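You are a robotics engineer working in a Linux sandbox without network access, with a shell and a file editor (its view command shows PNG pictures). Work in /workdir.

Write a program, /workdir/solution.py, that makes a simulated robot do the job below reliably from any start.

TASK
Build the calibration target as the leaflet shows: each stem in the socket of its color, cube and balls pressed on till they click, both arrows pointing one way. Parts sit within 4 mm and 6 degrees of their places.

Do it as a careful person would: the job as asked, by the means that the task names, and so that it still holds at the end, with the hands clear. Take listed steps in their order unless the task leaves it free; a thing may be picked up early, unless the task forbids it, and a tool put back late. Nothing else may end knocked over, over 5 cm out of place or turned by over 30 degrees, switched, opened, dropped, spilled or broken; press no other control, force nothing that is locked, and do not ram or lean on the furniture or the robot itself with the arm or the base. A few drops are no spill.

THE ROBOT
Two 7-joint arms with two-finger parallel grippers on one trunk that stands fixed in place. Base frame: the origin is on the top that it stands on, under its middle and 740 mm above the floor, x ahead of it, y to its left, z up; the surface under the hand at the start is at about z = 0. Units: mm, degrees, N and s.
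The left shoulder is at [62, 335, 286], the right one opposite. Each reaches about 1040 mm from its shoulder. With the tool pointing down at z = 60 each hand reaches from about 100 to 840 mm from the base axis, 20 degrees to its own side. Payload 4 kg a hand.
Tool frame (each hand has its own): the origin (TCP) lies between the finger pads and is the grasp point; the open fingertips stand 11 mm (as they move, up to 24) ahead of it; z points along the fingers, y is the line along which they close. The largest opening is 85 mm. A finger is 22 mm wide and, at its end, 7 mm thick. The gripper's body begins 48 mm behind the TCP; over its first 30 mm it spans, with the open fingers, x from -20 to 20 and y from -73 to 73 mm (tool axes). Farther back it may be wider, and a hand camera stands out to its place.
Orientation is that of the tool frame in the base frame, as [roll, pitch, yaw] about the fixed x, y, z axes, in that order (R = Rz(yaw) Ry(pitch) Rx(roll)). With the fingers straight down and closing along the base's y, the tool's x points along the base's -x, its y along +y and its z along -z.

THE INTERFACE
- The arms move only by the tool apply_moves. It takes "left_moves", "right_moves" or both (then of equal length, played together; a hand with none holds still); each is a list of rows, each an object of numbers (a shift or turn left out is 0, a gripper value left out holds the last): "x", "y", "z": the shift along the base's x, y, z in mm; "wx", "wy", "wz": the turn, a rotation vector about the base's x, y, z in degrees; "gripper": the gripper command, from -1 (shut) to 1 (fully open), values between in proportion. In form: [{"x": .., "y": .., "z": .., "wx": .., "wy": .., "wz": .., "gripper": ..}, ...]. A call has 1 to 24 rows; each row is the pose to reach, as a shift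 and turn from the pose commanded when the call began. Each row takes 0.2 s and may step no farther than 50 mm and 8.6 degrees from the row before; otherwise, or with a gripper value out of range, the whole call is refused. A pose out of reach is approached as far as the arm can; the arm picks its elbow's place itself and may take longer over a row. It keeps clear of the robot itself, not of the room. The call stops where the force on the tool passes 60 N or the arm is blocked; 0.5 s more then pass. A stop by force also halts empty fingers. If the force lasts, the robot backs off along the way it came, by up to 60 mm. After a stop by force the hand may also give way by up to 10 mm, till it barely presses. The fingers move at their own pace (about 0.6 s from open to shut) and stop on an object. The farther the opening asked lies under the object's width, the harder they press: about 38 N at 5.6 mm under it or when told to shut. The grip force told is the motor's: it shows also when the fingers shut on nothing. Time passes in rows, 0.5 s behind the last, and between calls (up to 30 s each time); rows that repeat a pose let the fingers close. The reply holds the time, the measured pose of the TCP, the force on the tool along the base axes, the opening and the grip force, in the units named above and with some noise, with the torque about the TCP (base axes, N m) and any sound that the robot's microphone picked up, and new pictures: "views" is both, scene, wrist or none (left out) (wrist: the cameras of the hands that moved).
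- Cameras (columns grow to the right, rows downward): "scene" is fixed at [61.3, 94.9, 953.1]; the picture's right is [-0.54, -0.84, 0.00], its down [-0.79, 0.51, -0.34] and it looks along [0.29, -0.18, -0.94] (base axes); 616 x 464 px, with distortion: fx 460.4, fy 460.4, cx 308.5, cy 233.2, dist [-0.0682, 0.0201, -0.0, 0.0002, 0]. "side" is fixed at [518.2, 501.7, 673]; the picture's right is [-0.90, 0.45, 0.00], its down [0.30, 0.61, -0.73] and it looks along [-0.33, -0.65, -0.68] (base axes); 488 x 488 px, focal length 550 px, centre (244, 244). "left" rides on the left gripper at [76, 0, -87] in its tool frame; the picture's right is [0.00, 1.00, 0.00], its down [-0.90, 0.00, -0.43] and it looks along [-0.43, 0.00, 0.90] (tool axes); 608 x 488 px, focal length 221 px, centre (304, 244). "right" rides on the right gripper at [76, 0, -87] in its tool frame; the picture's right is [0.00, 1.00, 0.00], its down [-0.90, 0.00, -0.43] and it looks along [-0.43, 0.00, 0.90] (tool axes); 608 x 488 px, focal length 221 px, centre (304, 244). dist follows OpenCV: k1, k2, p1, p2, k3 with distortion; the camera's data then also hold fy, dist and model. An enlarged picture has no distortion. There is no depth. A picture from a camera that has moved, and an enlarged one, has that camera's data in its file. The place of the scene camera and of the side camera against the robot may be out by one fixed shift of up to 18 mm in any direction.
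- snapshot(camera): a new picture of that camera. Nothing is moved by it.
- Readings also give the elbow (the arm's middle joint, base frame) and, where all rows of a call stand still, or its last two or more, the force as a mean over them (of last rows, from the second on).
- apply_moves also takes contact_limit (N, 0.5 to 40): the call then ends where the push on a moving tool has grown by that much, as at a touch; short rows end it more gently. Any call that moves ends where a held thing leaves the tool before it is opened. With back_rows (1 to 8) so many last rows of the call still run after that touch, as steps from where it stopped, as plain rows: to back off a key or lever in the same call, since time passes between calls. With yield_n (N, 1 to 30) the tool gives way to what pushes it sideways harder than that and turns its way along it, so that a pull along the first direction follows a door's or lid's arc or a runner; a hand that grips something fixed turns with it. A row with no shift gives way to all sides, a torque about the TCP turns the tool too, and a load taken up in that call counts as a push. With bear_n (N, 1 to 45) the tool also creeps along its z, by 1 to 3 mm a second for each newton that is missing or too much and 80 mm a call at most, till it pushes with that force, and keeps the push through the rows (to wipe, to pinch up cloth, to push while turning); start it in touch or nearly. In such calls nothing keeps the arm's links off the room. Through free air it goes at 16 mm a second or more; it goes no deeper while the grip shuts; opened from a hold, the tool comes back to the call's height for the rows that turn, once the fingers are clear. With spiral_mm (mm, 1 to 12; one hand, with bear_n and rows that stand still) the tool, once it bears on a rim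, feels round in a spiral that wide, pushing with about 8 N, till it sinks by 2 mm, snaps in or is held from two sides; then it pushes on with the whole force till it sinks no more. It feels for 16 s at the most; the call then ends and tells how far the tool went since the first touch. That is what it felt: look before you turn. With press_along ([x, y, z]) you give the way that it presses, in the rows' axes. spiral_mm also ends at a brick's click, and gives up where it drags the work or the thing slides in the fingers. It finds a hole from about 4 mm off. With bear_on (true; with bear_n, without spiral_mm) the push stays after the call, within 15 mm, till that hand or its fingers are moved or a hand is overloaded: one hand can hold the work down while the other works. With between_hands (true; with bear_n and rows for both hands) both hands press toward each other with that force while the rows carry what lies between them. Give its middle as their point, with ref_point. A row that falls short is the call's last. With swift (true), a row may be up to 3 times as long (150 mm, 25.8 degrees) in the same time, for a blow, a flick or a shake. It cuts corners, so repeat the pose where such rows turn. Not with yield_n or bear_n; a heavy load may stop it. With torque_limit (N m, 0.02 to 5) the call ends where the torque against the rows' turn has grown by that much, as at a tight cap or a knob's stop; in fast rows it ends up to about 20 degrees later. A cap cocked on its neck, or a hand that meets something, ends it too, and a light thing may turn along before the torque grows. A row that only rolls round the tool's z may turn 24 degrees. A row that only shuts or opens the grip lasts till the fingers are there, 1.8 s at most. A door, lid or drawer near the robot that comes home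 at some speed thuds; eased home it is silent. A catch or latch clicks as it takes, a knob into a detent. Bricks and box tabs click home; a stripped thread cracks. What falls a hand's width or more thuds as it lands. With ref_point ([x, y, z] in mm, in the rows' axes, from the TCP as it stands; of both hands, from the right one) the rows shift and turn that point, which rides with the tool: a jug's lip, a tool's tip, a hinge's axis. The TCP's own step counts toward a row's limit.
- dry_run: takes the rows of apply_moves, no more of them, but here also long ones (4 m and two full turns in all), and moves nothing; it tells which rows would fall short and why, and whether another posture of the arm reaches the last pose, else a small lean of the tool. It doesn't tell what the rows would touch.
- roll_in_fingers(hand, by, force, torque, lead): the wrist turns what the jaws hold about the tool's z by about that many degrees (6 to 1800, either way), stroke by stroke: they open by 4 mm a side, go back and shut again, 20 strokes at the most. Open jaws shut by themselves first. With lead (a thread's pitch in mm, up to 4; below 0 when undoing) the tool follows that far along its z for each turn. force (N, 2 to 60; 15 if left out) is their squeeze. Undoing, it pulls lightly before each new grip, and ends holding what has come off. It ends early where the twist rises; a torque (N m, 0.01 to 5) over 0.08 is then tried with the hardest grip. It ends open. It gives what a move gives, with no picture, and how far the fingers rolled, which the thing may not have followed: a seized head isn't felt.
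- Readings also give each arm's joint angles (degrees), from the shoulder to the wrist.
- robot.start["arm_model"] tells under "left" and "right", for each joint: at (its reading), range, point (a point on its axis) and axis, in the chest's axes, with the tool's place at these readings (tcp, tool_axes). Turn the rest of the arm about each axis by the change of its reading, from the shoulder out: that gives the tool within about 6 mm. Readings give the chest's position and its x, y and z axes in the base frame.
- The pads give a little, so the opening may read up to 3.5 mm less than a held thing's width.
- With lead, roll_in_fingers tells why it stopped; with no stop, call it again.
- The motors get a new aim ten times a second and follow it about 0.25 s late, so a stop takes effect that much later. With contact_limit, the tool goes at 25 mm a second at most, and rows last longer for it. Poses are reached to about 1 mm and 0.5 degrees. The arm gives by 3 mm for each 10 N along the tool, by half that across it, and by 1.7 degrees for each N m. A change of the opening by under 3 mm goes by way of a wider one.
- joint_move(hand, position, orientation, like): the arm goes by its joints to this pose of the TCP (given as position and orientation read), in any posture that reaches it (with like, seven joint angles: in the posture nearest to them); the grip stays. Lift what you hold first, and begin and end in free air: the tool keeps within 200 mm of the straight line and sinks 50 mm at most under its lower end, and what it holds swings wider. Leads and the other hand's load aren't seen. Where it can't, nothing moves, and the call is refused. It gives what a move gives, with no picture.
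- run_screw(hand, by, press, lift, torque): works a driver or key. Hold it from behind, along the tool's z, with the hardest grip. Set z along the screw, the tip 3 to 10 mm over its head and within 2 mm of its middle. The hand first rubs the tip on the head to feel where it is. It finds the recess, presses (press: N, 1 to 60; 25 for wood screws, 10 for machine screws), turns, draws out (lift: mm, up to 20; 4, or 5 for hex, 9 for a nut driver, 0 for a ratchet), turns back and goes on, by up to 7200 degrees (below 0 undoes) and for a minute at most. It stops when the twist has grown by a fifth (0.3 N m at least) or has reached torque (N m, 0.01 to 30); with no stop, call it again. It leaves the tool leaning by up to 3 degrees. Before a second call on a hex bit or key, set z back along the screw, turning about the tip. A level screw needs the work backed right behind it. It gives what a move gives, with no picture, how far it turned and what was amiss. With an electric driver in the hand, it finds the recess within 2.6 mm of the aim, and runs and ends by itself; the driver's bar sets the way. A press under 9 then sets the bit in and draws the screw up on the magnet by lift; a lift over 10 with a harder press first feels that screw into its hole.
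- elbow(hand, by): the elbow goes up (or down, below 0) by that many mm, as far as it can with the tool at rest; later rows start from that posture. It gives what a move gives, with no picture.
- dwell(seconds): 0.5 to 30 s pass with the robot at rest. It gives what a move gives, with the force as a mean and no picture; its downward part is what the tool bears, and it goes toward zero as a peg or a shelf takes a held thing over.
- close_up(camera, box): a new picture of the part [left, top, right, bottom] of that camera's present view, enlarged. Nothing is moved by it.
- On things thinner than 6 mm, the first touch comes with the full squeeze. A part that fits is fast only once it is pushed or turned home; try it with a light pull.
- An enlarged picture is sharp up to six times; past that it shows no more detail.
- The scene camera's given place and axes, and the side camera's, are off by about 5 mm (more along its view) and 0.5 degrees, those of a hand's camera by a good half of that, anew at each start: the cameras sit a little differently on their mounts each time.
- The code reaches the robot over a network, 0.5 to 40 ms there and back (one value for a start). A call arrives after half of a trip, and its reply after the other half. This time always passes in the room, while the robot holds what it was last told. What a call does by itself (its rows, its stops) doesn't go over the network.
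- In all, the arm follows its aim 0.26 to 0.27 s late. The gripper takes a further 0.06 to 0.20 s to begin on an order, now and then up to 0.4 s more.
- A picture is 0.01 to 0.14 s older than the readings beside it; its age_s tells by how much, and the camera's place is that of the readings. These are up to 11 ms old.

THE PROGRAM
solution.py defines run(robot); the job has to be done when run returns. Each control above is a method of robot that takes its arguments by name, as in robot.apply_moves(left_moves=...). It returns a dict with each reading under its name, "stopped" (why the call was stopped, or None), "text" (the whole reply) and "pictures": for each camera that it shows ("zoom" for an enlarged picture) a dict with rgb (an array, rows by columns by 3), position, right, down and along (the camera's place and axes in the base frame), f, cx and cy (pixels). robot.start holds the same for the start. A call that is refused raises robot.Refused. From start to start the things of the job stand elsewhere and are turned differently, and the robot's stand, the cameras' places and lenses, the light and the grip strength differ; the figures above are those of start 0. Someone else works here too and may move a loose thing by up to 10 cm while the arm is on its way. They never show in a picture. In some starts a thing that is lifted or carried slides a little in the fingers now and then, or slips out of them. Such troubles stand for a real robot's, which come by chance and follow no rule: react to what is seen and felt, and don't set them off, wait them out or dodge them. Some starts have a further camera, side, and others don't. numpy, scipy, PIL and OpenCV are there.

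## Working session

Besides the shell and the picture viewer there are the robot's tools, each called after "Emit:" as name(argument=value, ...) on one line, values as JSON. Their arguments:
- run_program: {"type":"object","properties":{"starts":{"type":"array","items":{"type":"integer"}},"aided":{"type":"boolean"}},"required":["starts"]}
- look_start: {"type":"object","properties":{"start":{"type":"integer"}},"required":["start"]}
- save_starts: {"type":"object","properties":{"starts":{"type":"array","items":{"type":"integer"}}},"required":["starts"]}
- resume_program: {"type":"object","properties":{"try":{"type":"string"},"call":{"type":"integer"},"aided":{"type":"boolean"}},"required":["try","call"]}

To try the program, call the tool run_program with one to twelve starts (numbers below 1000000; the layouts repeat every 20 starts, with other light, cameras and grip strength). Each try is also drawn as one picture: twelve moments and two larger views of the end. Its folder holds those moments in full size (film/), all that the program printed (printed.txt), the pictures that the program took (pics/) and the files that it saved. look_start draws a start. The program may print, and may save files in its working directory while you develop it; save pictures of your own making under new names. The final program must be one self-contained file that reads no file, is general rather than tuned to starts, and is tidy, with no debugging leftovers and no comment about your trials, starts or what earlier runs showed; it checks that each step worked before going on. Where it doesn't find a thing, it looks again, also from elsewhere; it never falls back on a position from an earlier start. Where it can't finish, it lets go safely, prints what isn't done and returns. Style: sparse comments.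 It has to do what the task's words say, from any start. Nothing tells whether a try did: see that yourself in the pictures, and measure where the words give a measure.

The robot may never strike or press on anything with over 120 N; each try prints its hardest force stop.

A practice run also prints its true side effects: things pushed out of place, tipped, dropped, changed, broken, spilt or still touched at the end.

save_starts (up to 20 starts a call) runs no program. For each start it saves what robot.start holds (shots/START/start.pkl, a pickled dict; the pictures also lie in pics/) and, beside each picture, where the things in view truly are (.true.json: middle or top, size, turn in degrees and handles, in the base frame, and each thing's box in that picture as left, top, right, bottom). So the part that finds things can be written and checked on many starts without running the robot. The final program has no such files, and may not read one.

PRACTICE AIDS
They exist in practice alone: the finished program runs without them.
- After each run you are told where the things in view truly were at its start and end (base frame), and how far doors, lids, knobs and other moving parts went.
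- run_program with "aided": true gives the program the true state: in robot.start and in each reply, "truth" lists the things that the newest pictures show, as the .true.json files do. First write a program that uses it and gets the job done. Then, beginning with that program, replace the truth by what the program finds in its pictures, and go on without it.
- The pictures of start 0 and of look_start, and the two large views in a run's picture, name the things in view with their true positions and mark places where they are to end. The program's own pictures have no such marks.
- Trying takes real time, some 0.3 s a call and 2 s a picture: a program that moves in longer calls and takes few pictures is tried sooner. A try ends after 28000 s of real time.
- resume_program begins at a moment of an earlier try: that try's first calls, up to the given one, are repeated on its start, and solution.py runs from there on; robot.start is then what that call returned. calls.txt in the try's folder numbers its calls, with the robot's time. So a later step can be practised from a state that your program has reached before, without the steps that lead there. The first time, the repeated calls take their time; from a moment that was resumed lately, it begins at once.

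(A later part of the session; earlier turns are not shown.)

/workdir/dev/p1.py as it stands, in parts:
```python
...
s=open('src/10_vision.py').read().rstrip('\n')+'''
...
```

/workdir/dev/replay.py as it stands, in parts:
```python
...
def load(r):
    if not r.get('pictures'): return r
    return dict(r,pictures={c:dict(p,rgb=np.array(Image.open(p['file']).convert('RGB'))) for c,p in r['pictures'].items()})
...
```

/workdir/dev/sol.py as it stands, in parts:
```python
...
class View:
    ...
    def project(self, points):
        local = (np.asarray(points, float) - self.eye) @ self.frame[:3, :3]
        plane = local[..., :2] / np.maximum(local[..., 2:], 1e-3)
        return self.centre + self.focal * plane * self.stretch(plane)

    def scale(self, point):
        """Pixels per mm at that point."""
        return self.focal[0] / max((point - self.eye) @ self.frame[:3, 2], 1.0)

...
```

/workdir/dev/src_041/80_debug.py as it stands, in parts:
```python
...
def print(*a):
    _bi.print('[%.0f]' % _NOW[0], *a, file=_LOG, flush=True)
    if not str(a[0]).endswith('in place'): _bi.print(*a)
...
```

View /workdir/runs/041_start310/film.png

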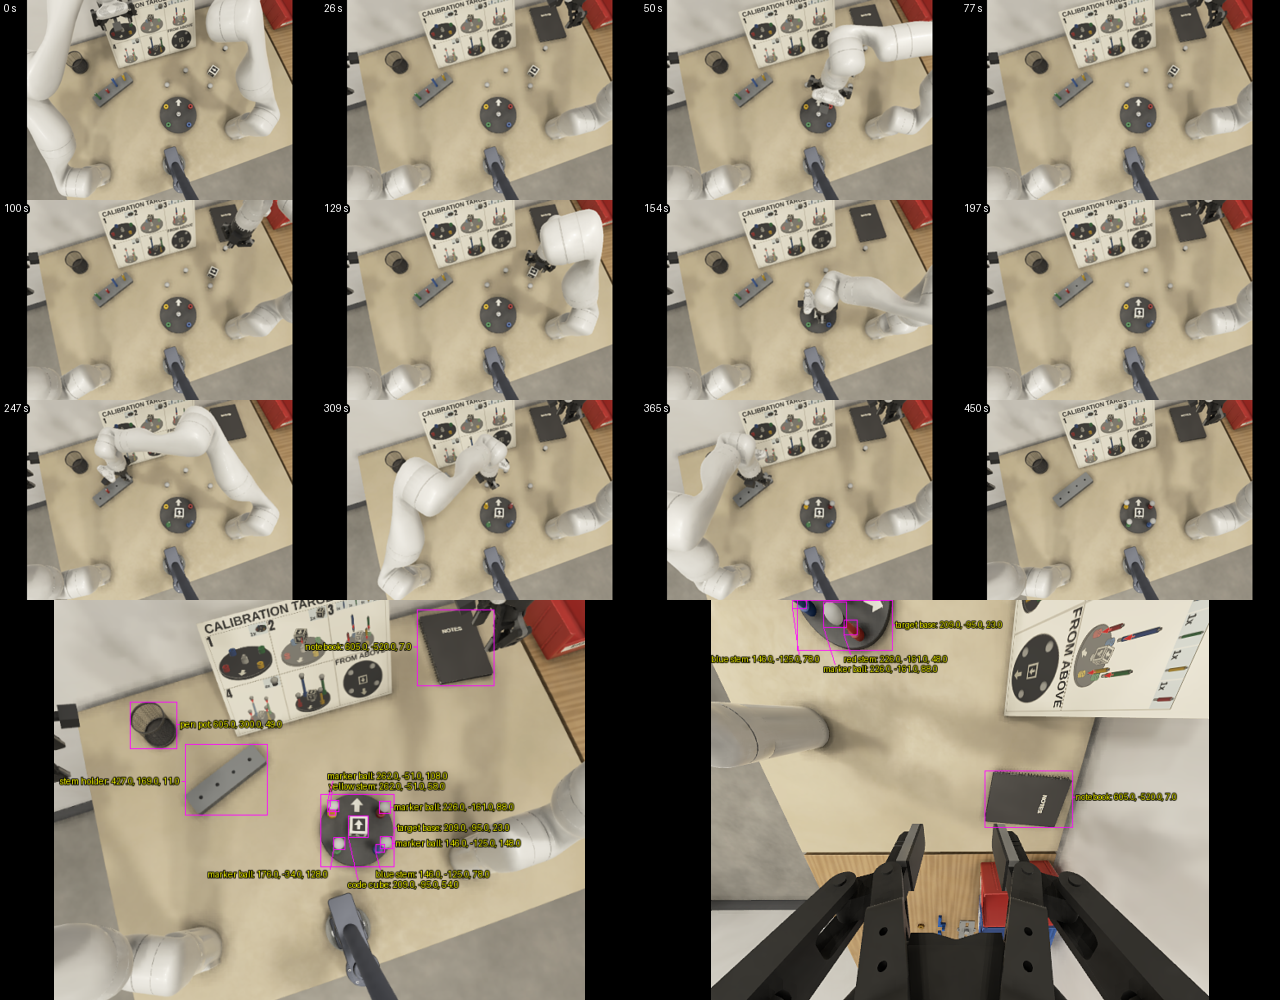

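View /workdir/runs/041_start311/film.png

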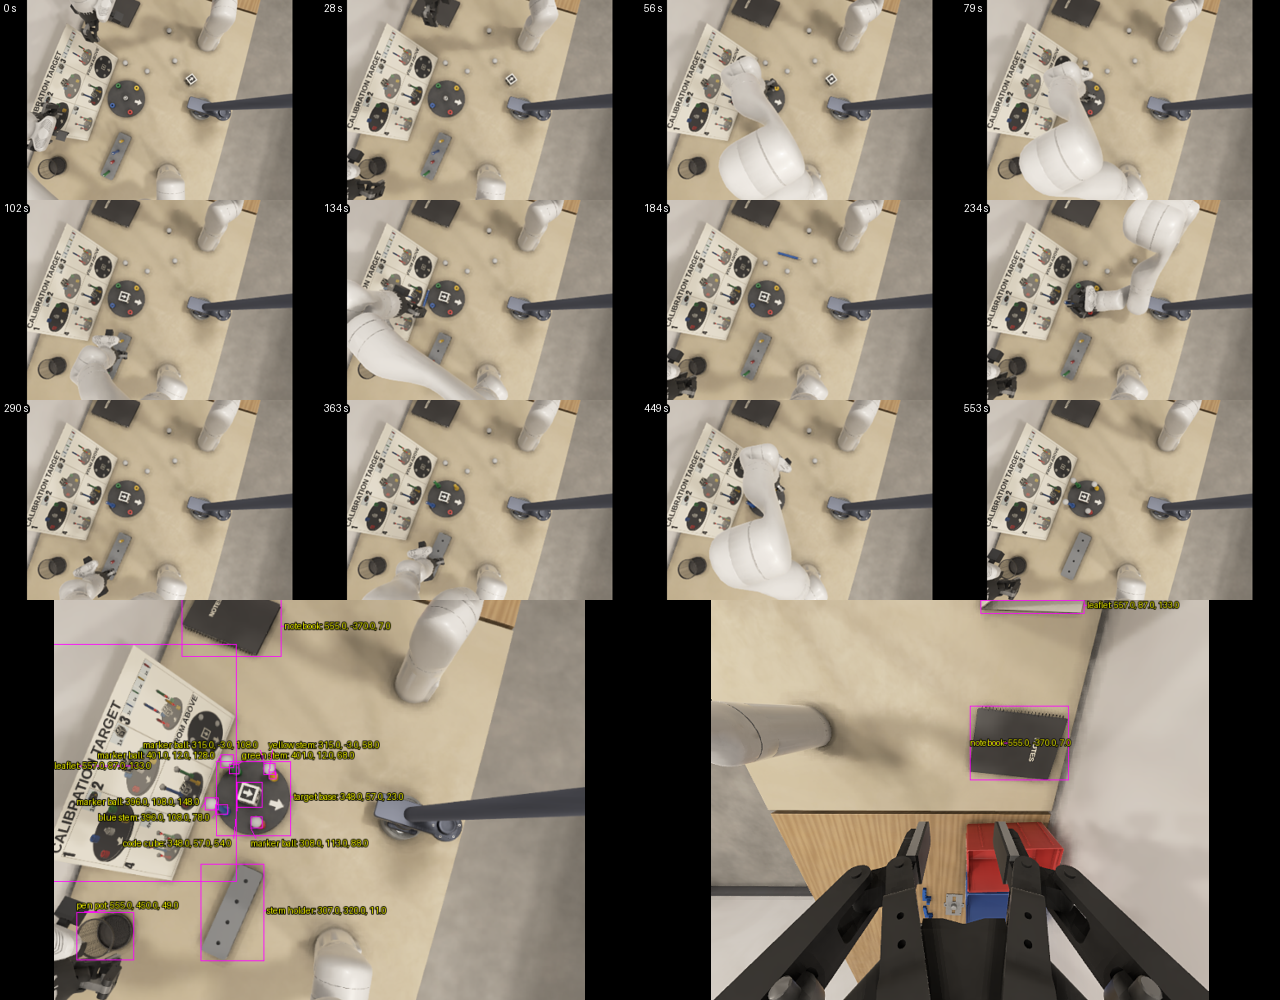

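```bash
cd /workdir; ls runs/041_start311/film runs/041_start311/pics | head -40; cat > dev/t40.py <<'EOF'
import numpy as np, math
# end states as told by run 041: base x,y,yaw ; green, red, blue, yellow stems ; cube x,y,z,yaw
R={300:((332,-90,33),(341,-21,68),(307,-154,48),(264,-78,78),(400,-85,58),(332,-90,54,33)),
301:((326,16,1),(371,69,68),(270,-24,48),(275,64,78),(386,-17,58),(326,16,54,1)),
302:((230,87,149),(164,66,68),(299,92,48),(248,21,78),(197,148,58),(230,87,54,149)),
303:((202,10,102),(141,44,68),(252,-37,48),(165,-49,78),(223,75,58),(202,10,54,102)),
304:((223,-65,-82),(281,-103,68),(176,-15,48),(264,-9,78),(198,-129,58),(223,-65,54,-82)),
305:((330,-57,72),(295,2,68),(350,-123,48),(269,-90,78),(381,-11,58),(330,-57,54,71)),
306:((281,-50,91),(229,-5,68),(322,-105,48),(234,-100,78),(314,10,58),(281,-50,54,91)),
307:((358,10,-167),(325,-51,68),(403,62,48),(418,-25,78),(292,29,58),(358,10,54,-167)),
308:((181,57,162),(121,22,68),(246,78,48),(214,-4,78),(134,108,58),(181,57,54,162)),
309:((328,-32,-113),(358,-94,68),(313,35,48),(392,-5,78),(273,-73,58),(328,-32,54,-113)),
310:((209,-95,69),(176,-34,68),(226,-161,48),(146,-125,78),(262,-51,58),(209,-95,54,69)),
311:((348,57,-89),(401,12,68),(308,113,48),(396,108,78),(315,-3,58),(348,57,54,-89))}
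S={"green":(-52,46),"red":(40,-56),"blue":(-48,-50),"yellow":(34,60)}
for k,(b,*st,c) in R.items():
    a=math.radians(b[2]-90); M=np.array([[math.cos(a),-math.sin(a)],[math.sin(a),math.cos(a)]])
    print(k,'stems off',[round(float(np.linalg.norm(np.array(s[:2])-b[:2]-M@S[n])),1) for n,s in zip(S,st)],'cube',c[0]-b[0],c[1]-b[1],c[2],c[3]-b[2])
EOF
python3 dev/t40.py
```

```text
runs/041_start311/film:
00_0s.png
01_28s.png
02_56s.png
03_79s.png
04_102s.png
05_134s.png
06_184s.png
07_234s.png
08_290s.png
09_363s.png
10_449s.png
11_553s.png

runs/041_start311/pics:
000_left.json
000_left.png
000_right.json
000_right.png
000_scene.json
000_scene.png
000_side.json
000_side.png
006_scene.json
006_scene.png
010_left.json
010_left.png
017_right.json
017_right.png
022_right.json
022_right.png
023_zoom.json
023_zoom.png
028_zoom.json
028_zoom.png
031_zoom.json
031_zoom.png
041_left.json
041_left.png
042_zoom.json
300 stems off [1.3, 0.2, 1.0, 1.2] cube 0 0 54 0
301 stems off [0.2, 1.2, 0.9, 0.6] cube 0 0 54 0
302 stems off [0.2, 0.6, 0.9, 1.3] cube 0 0 54 0
303 stems off [0.6, 0.9, 0.5, 0.8] cube 0 0 54 0
304 stems off [0.3, 0.4, 0.5, 0.4] cube 0 0 54 0
305 stems off [0.9, 0.8, 0.3, 0.6] cube 0 0 54 -1
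306 stems off [0.8, 0.3, 0.8, 0.6] cube 0 0 54 0
307 stems off [0.1, 0.7, 0.7, 0.6] cube 0 0 54 0
308 stems off [0.3, 0.7, 0.3, 0.5] cube 0 0 54 0
309 stems off [0.7, 0.2, 0.4, 1.0] cube 0 0 54 0
310 stems off [1.1, 0.7, 0.6, 0.3] cube 0 0 54 0
311 stems off [0.2, 1.2, 0.9, 0.6] cube 0 0 54 0
```

```bash
cd /workdir; cat > dev/t41.py <<'EOF'
import glob,json,sys,numpy as np
from PIL import Image,ImageDraw
sys.path.insert(0,'/workdir/dev')
from sol import View
B={300:(332,-90),301:(326,16),302:(230,87),303:(202,10),304:(223,-65),305:(330,-57),306:(281,-50),307:(358,10),308:(181,57),309:(328,-32),310:(209,-95),311:(348,57)}
W=Image.new('RGB',(4*330,3*330))
for i,(k,b) in enumerate(B.items()):
    d=f'/workdir/runs/041_start{k}'
    im=Image.open(sorted(glob.glob(d+'/film/*.png'))[-1]).convert('RGB')
    j=json.load(open(d+'/pics/000_scene.json'))
    if i==0: print(j.keys(),im.size)
    j=dict(j); j['rgb']=np.array(im)
    v=View(j); p=v.project(np.array([*b,50.]))*im.size[0]/Image.open(d+'/pics/000_scene.png').size[0]; r=125*v.scale(np.array([*b,50.]))*im.size[0]/Image.open(d+'/pics/000_scene.png').size[0]
    c=im.crop((p[0]-r,p[1]-r,p[0]+r,p[1]+r)).resize((330,330),Image.LANCZOS); ImageDraw.Draw(c).text((4,4),str(k),fill=(255,0,0))
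    W.paste(c,(i%4*330,i//4*330))
W.save('/workdir/dev/ends.png')
EOF
python3 dev/t41.py
```

```text
dict_keys(['position', 'right', 'down', 'along', 'f', 'cx', 'cy', 'fy', 'dist', 'model', 'age_s']) (640, 400)
```

View /workdir/dev/ends.png

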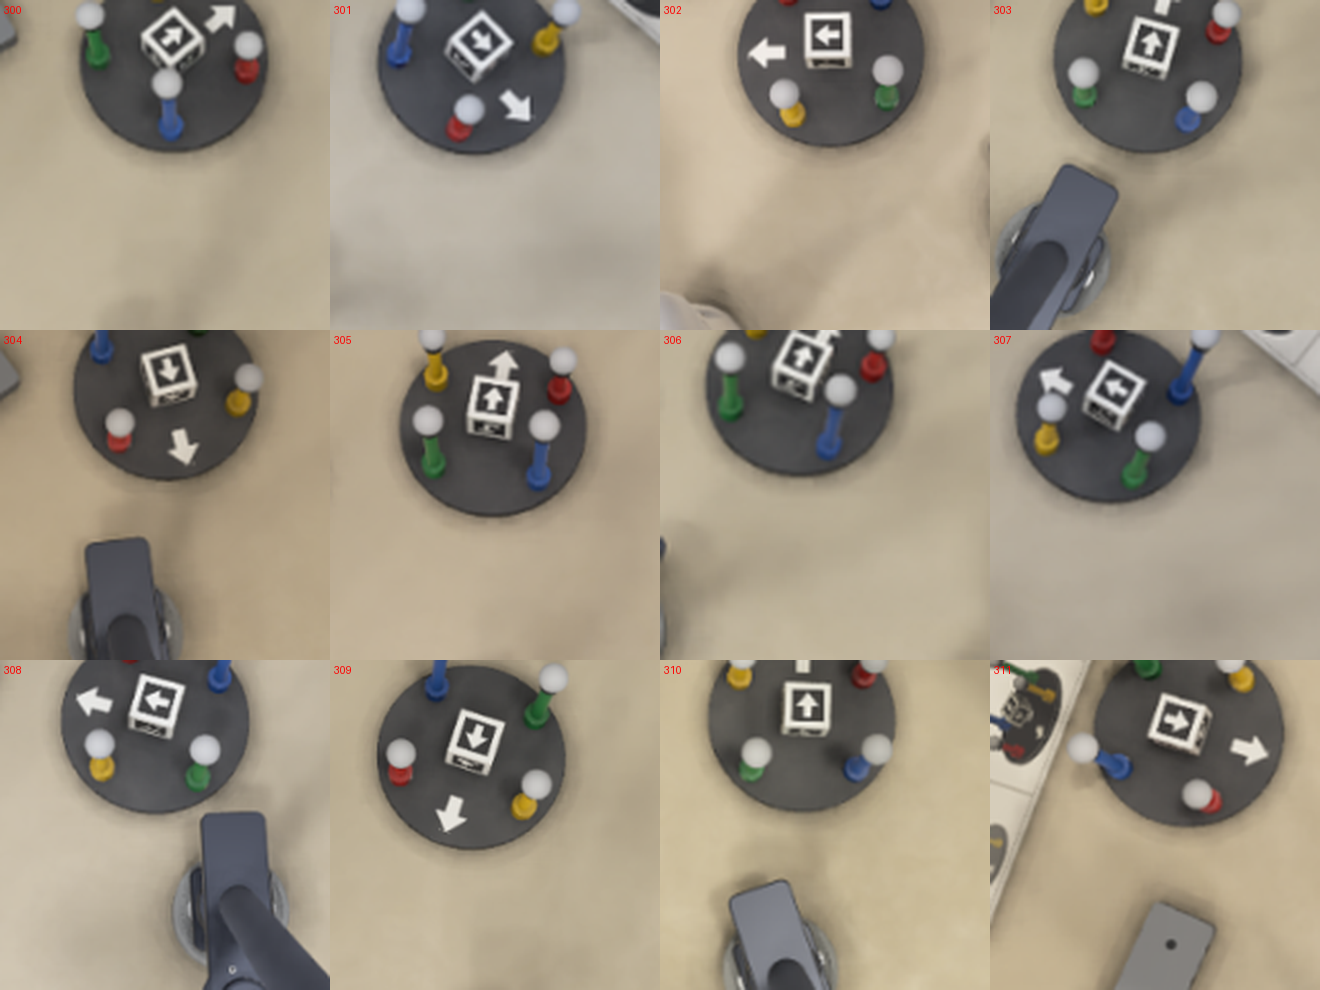

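```bash
cd /workdir; for s in 301 302; do echo == $s; awk '$4!="dry_run"{printf "%s:%s:%s ", $1,$2,substr($4,1,5)} END{print ""}' runs/041_start$s/calls.txt | tr ' ' '\n' | grep -v apply | awk -F: '$2>250' | tr '\n' ' '; echo; ls runs/041_start$s/pics/*.png | xargs -n1 basename | tail -48 | tr '\n' ' '; echo; done
```

```text
== 301
226:252.4:snaps 228:253.2:close 233:261.3:close 239:266.2:snaps 240:266.4:close 249:274.8:close 251:276.4:close 255:280.3:snaps 257:282.0:close 265:293.0:close 270:296.6:snaps 271:296.8:close 279:304.4:close 281:306.0:close 285:309.8:snaps 288:312.3:close 293:320.3:close 298:324.7:snaps 299:324.9:close 309:340.4:close 310:340.4:snaps 313:344.2:close 314:344.2:snaps 317:348.0:close 318:348.0:snaps 325:364.1:joint 326:364.1:snaps 329:367.4:snaps 334:373.9:snaps 339:379.6:snaps 340:379.8:close 349:388.6:close 351:390.2:close 355:394.0:snaps 357:394.7:close 363:403.9:close 364:403.9:close 365:404.0:close 366:404.0:close 367:404.1:close 368:404.1:close 373:413.5:joint 
206_zoom.png 215_zoom.png 233_left.png 234_zoom.png 239_left.png 240_zoom.png 249_zoom.png 251_zoom.png 256_left.png 258_zoom.png 263_zoom.png 270_left.png 271_zoom.png 280_zoom.png 282_zoom.png 287_left.png 289_zoom.png 297_zoom.png 303_left.png 304_zoom.png 312_zoom.png 314_zoom.png 318_left.png 322_zoom.png 327_zoom.png 332_left.png 333_zoom.png 344_zoom.png 345_right.png 348_zoom.png 349_right.png 353_zoom.png 354_right.png 362_scene.png 365_left.png 370_right.png 375_right.png 376_zoom.png 386_zoom.png 388_zoom.png 392_right.png 394_zoom.png 400_zoom.png 401_zoom.png 402_zoom.png 403_zoom.png 404_zoom.png 405_zoom.png 
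== 302
219:256.6:snaps 221:257.3:close 227:266.1:close 233:271.4:snaps 234:271.7:close 241:278.2:close 243:279.8:close 247:283.7:snaps 249:284.9:close 254:293.0:close 260:298.0:snaps 261:298.2:close 274:310.8:snaps 275:311.0:close 281:318.5:snaps 285:322.5:snaps 290:328.8:snaps 297:340.0:snaps 298:340.2:close 305:346.7:close 307:348.3:close 311:352.0:snaps 313:352.8:close 320:362.6:close 325:366.8:snaps 326:366.9:close 333:376.2:close 335:377.8:close 339:381.7:snaps 341:382.5:close 349:393.4:close 350:393.5:close 351:393.5:close 352:393.5:close 355:395.9:snaps 356:395.9:close 357:396.0:close 358:396.0:close 
195_zoom.png 205_zoom.png 207_zoom.png 212_left.png 214_zoom.png 223_zoom.png 230_left.png 231_zoom.png 240_zoom.png 242_zoom.png 249_left.png 252_zoom.png 258_zoom.png 265_left.png 266_zoom.png 273_zoom.png 275_zoom.png 279_left.png 281_zoom.png 287_zoom.png 293_left.png 294_zoom.png 308_left.png 309_zoom.png 316_scene.png 320_left.png 325_right.png 333_left.png 334_zoom.png 341_zoom.png 343_zoom.png 347_left.png 349_zoom.png 357_zoom.png 362_left.png 363_zoom.png 371_zoom.png 373_zoom.png 377_left.png 379_zoom.png 387_zoom.png 388_zoom.png 389_zoom.png 390_zoom.png 393_left.png 394_zoom.png 395_zoom.png 396_zoom.png 
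```

```bash
cd /workdir; python3 - <<'EOF'
from PIL import Image,ImageDraw
L=[(301,n) for n in ('006_scene','332_left','333_zoom','345_right','362_scene','375_right')]+[(302,n) for n in ('006_scene','293_left','294_zoom','308_left','309_zoom','316_scene')]
import glob,os
W=Image.new('RGB',(3*440,4*340))
for i,(s,n) in enumerate(L):
    f=f'runs/041_start{s}/pics/{n}.png'
    if not os.path.exists(f): f=sorted(glob.glob(f'runs/041_start{s}/pics/*_scene.png'))[1]
    im=Image.open(f).convert('RGB'); im.thumbnail((440,340)); ImageDraw.Draw(im).text((4,4),f'{s} {os.path.basename(f)}',fill=(255,0,0)); W.paste(im,(i%3*440,i//3*340))
W.save('dev/retries.png')
EOF
```

```text
(no output)
```

View /workdir/dev/retries.png

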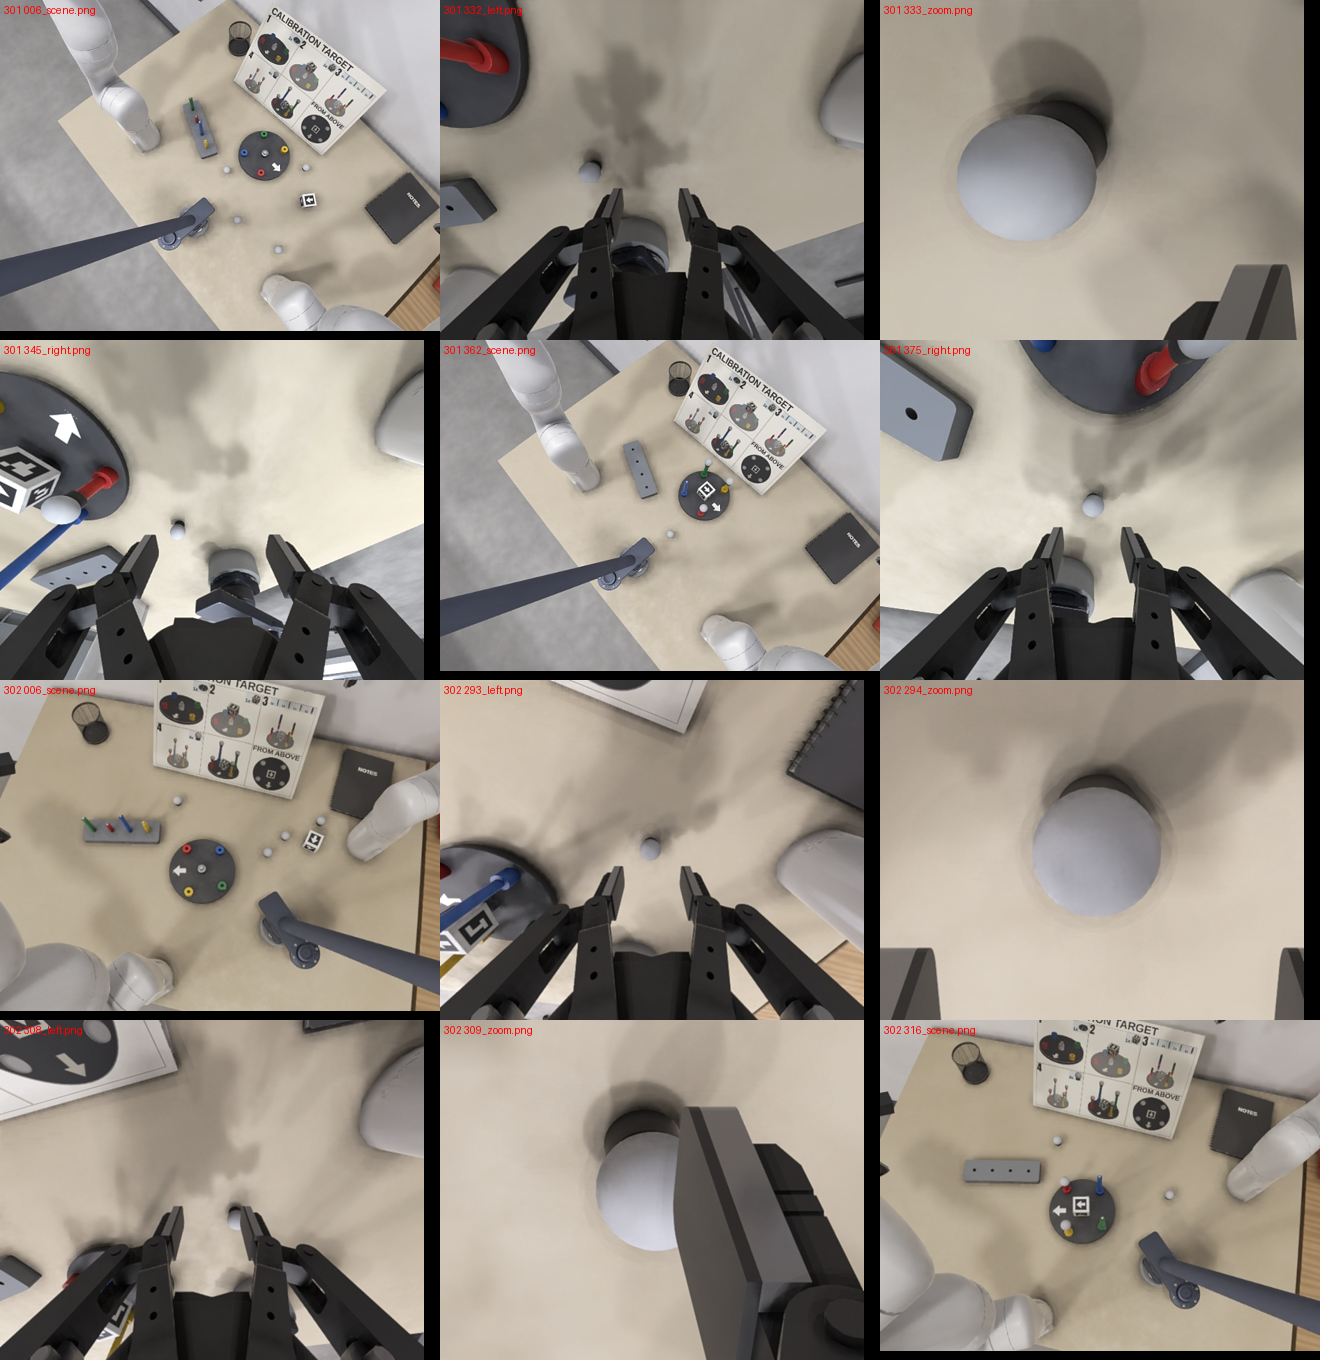

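```bash
cd /workdir; md5sum solution.py
```

```text
94e8f88bddcfced31154f6b7cf72b1a8  solution.py
```

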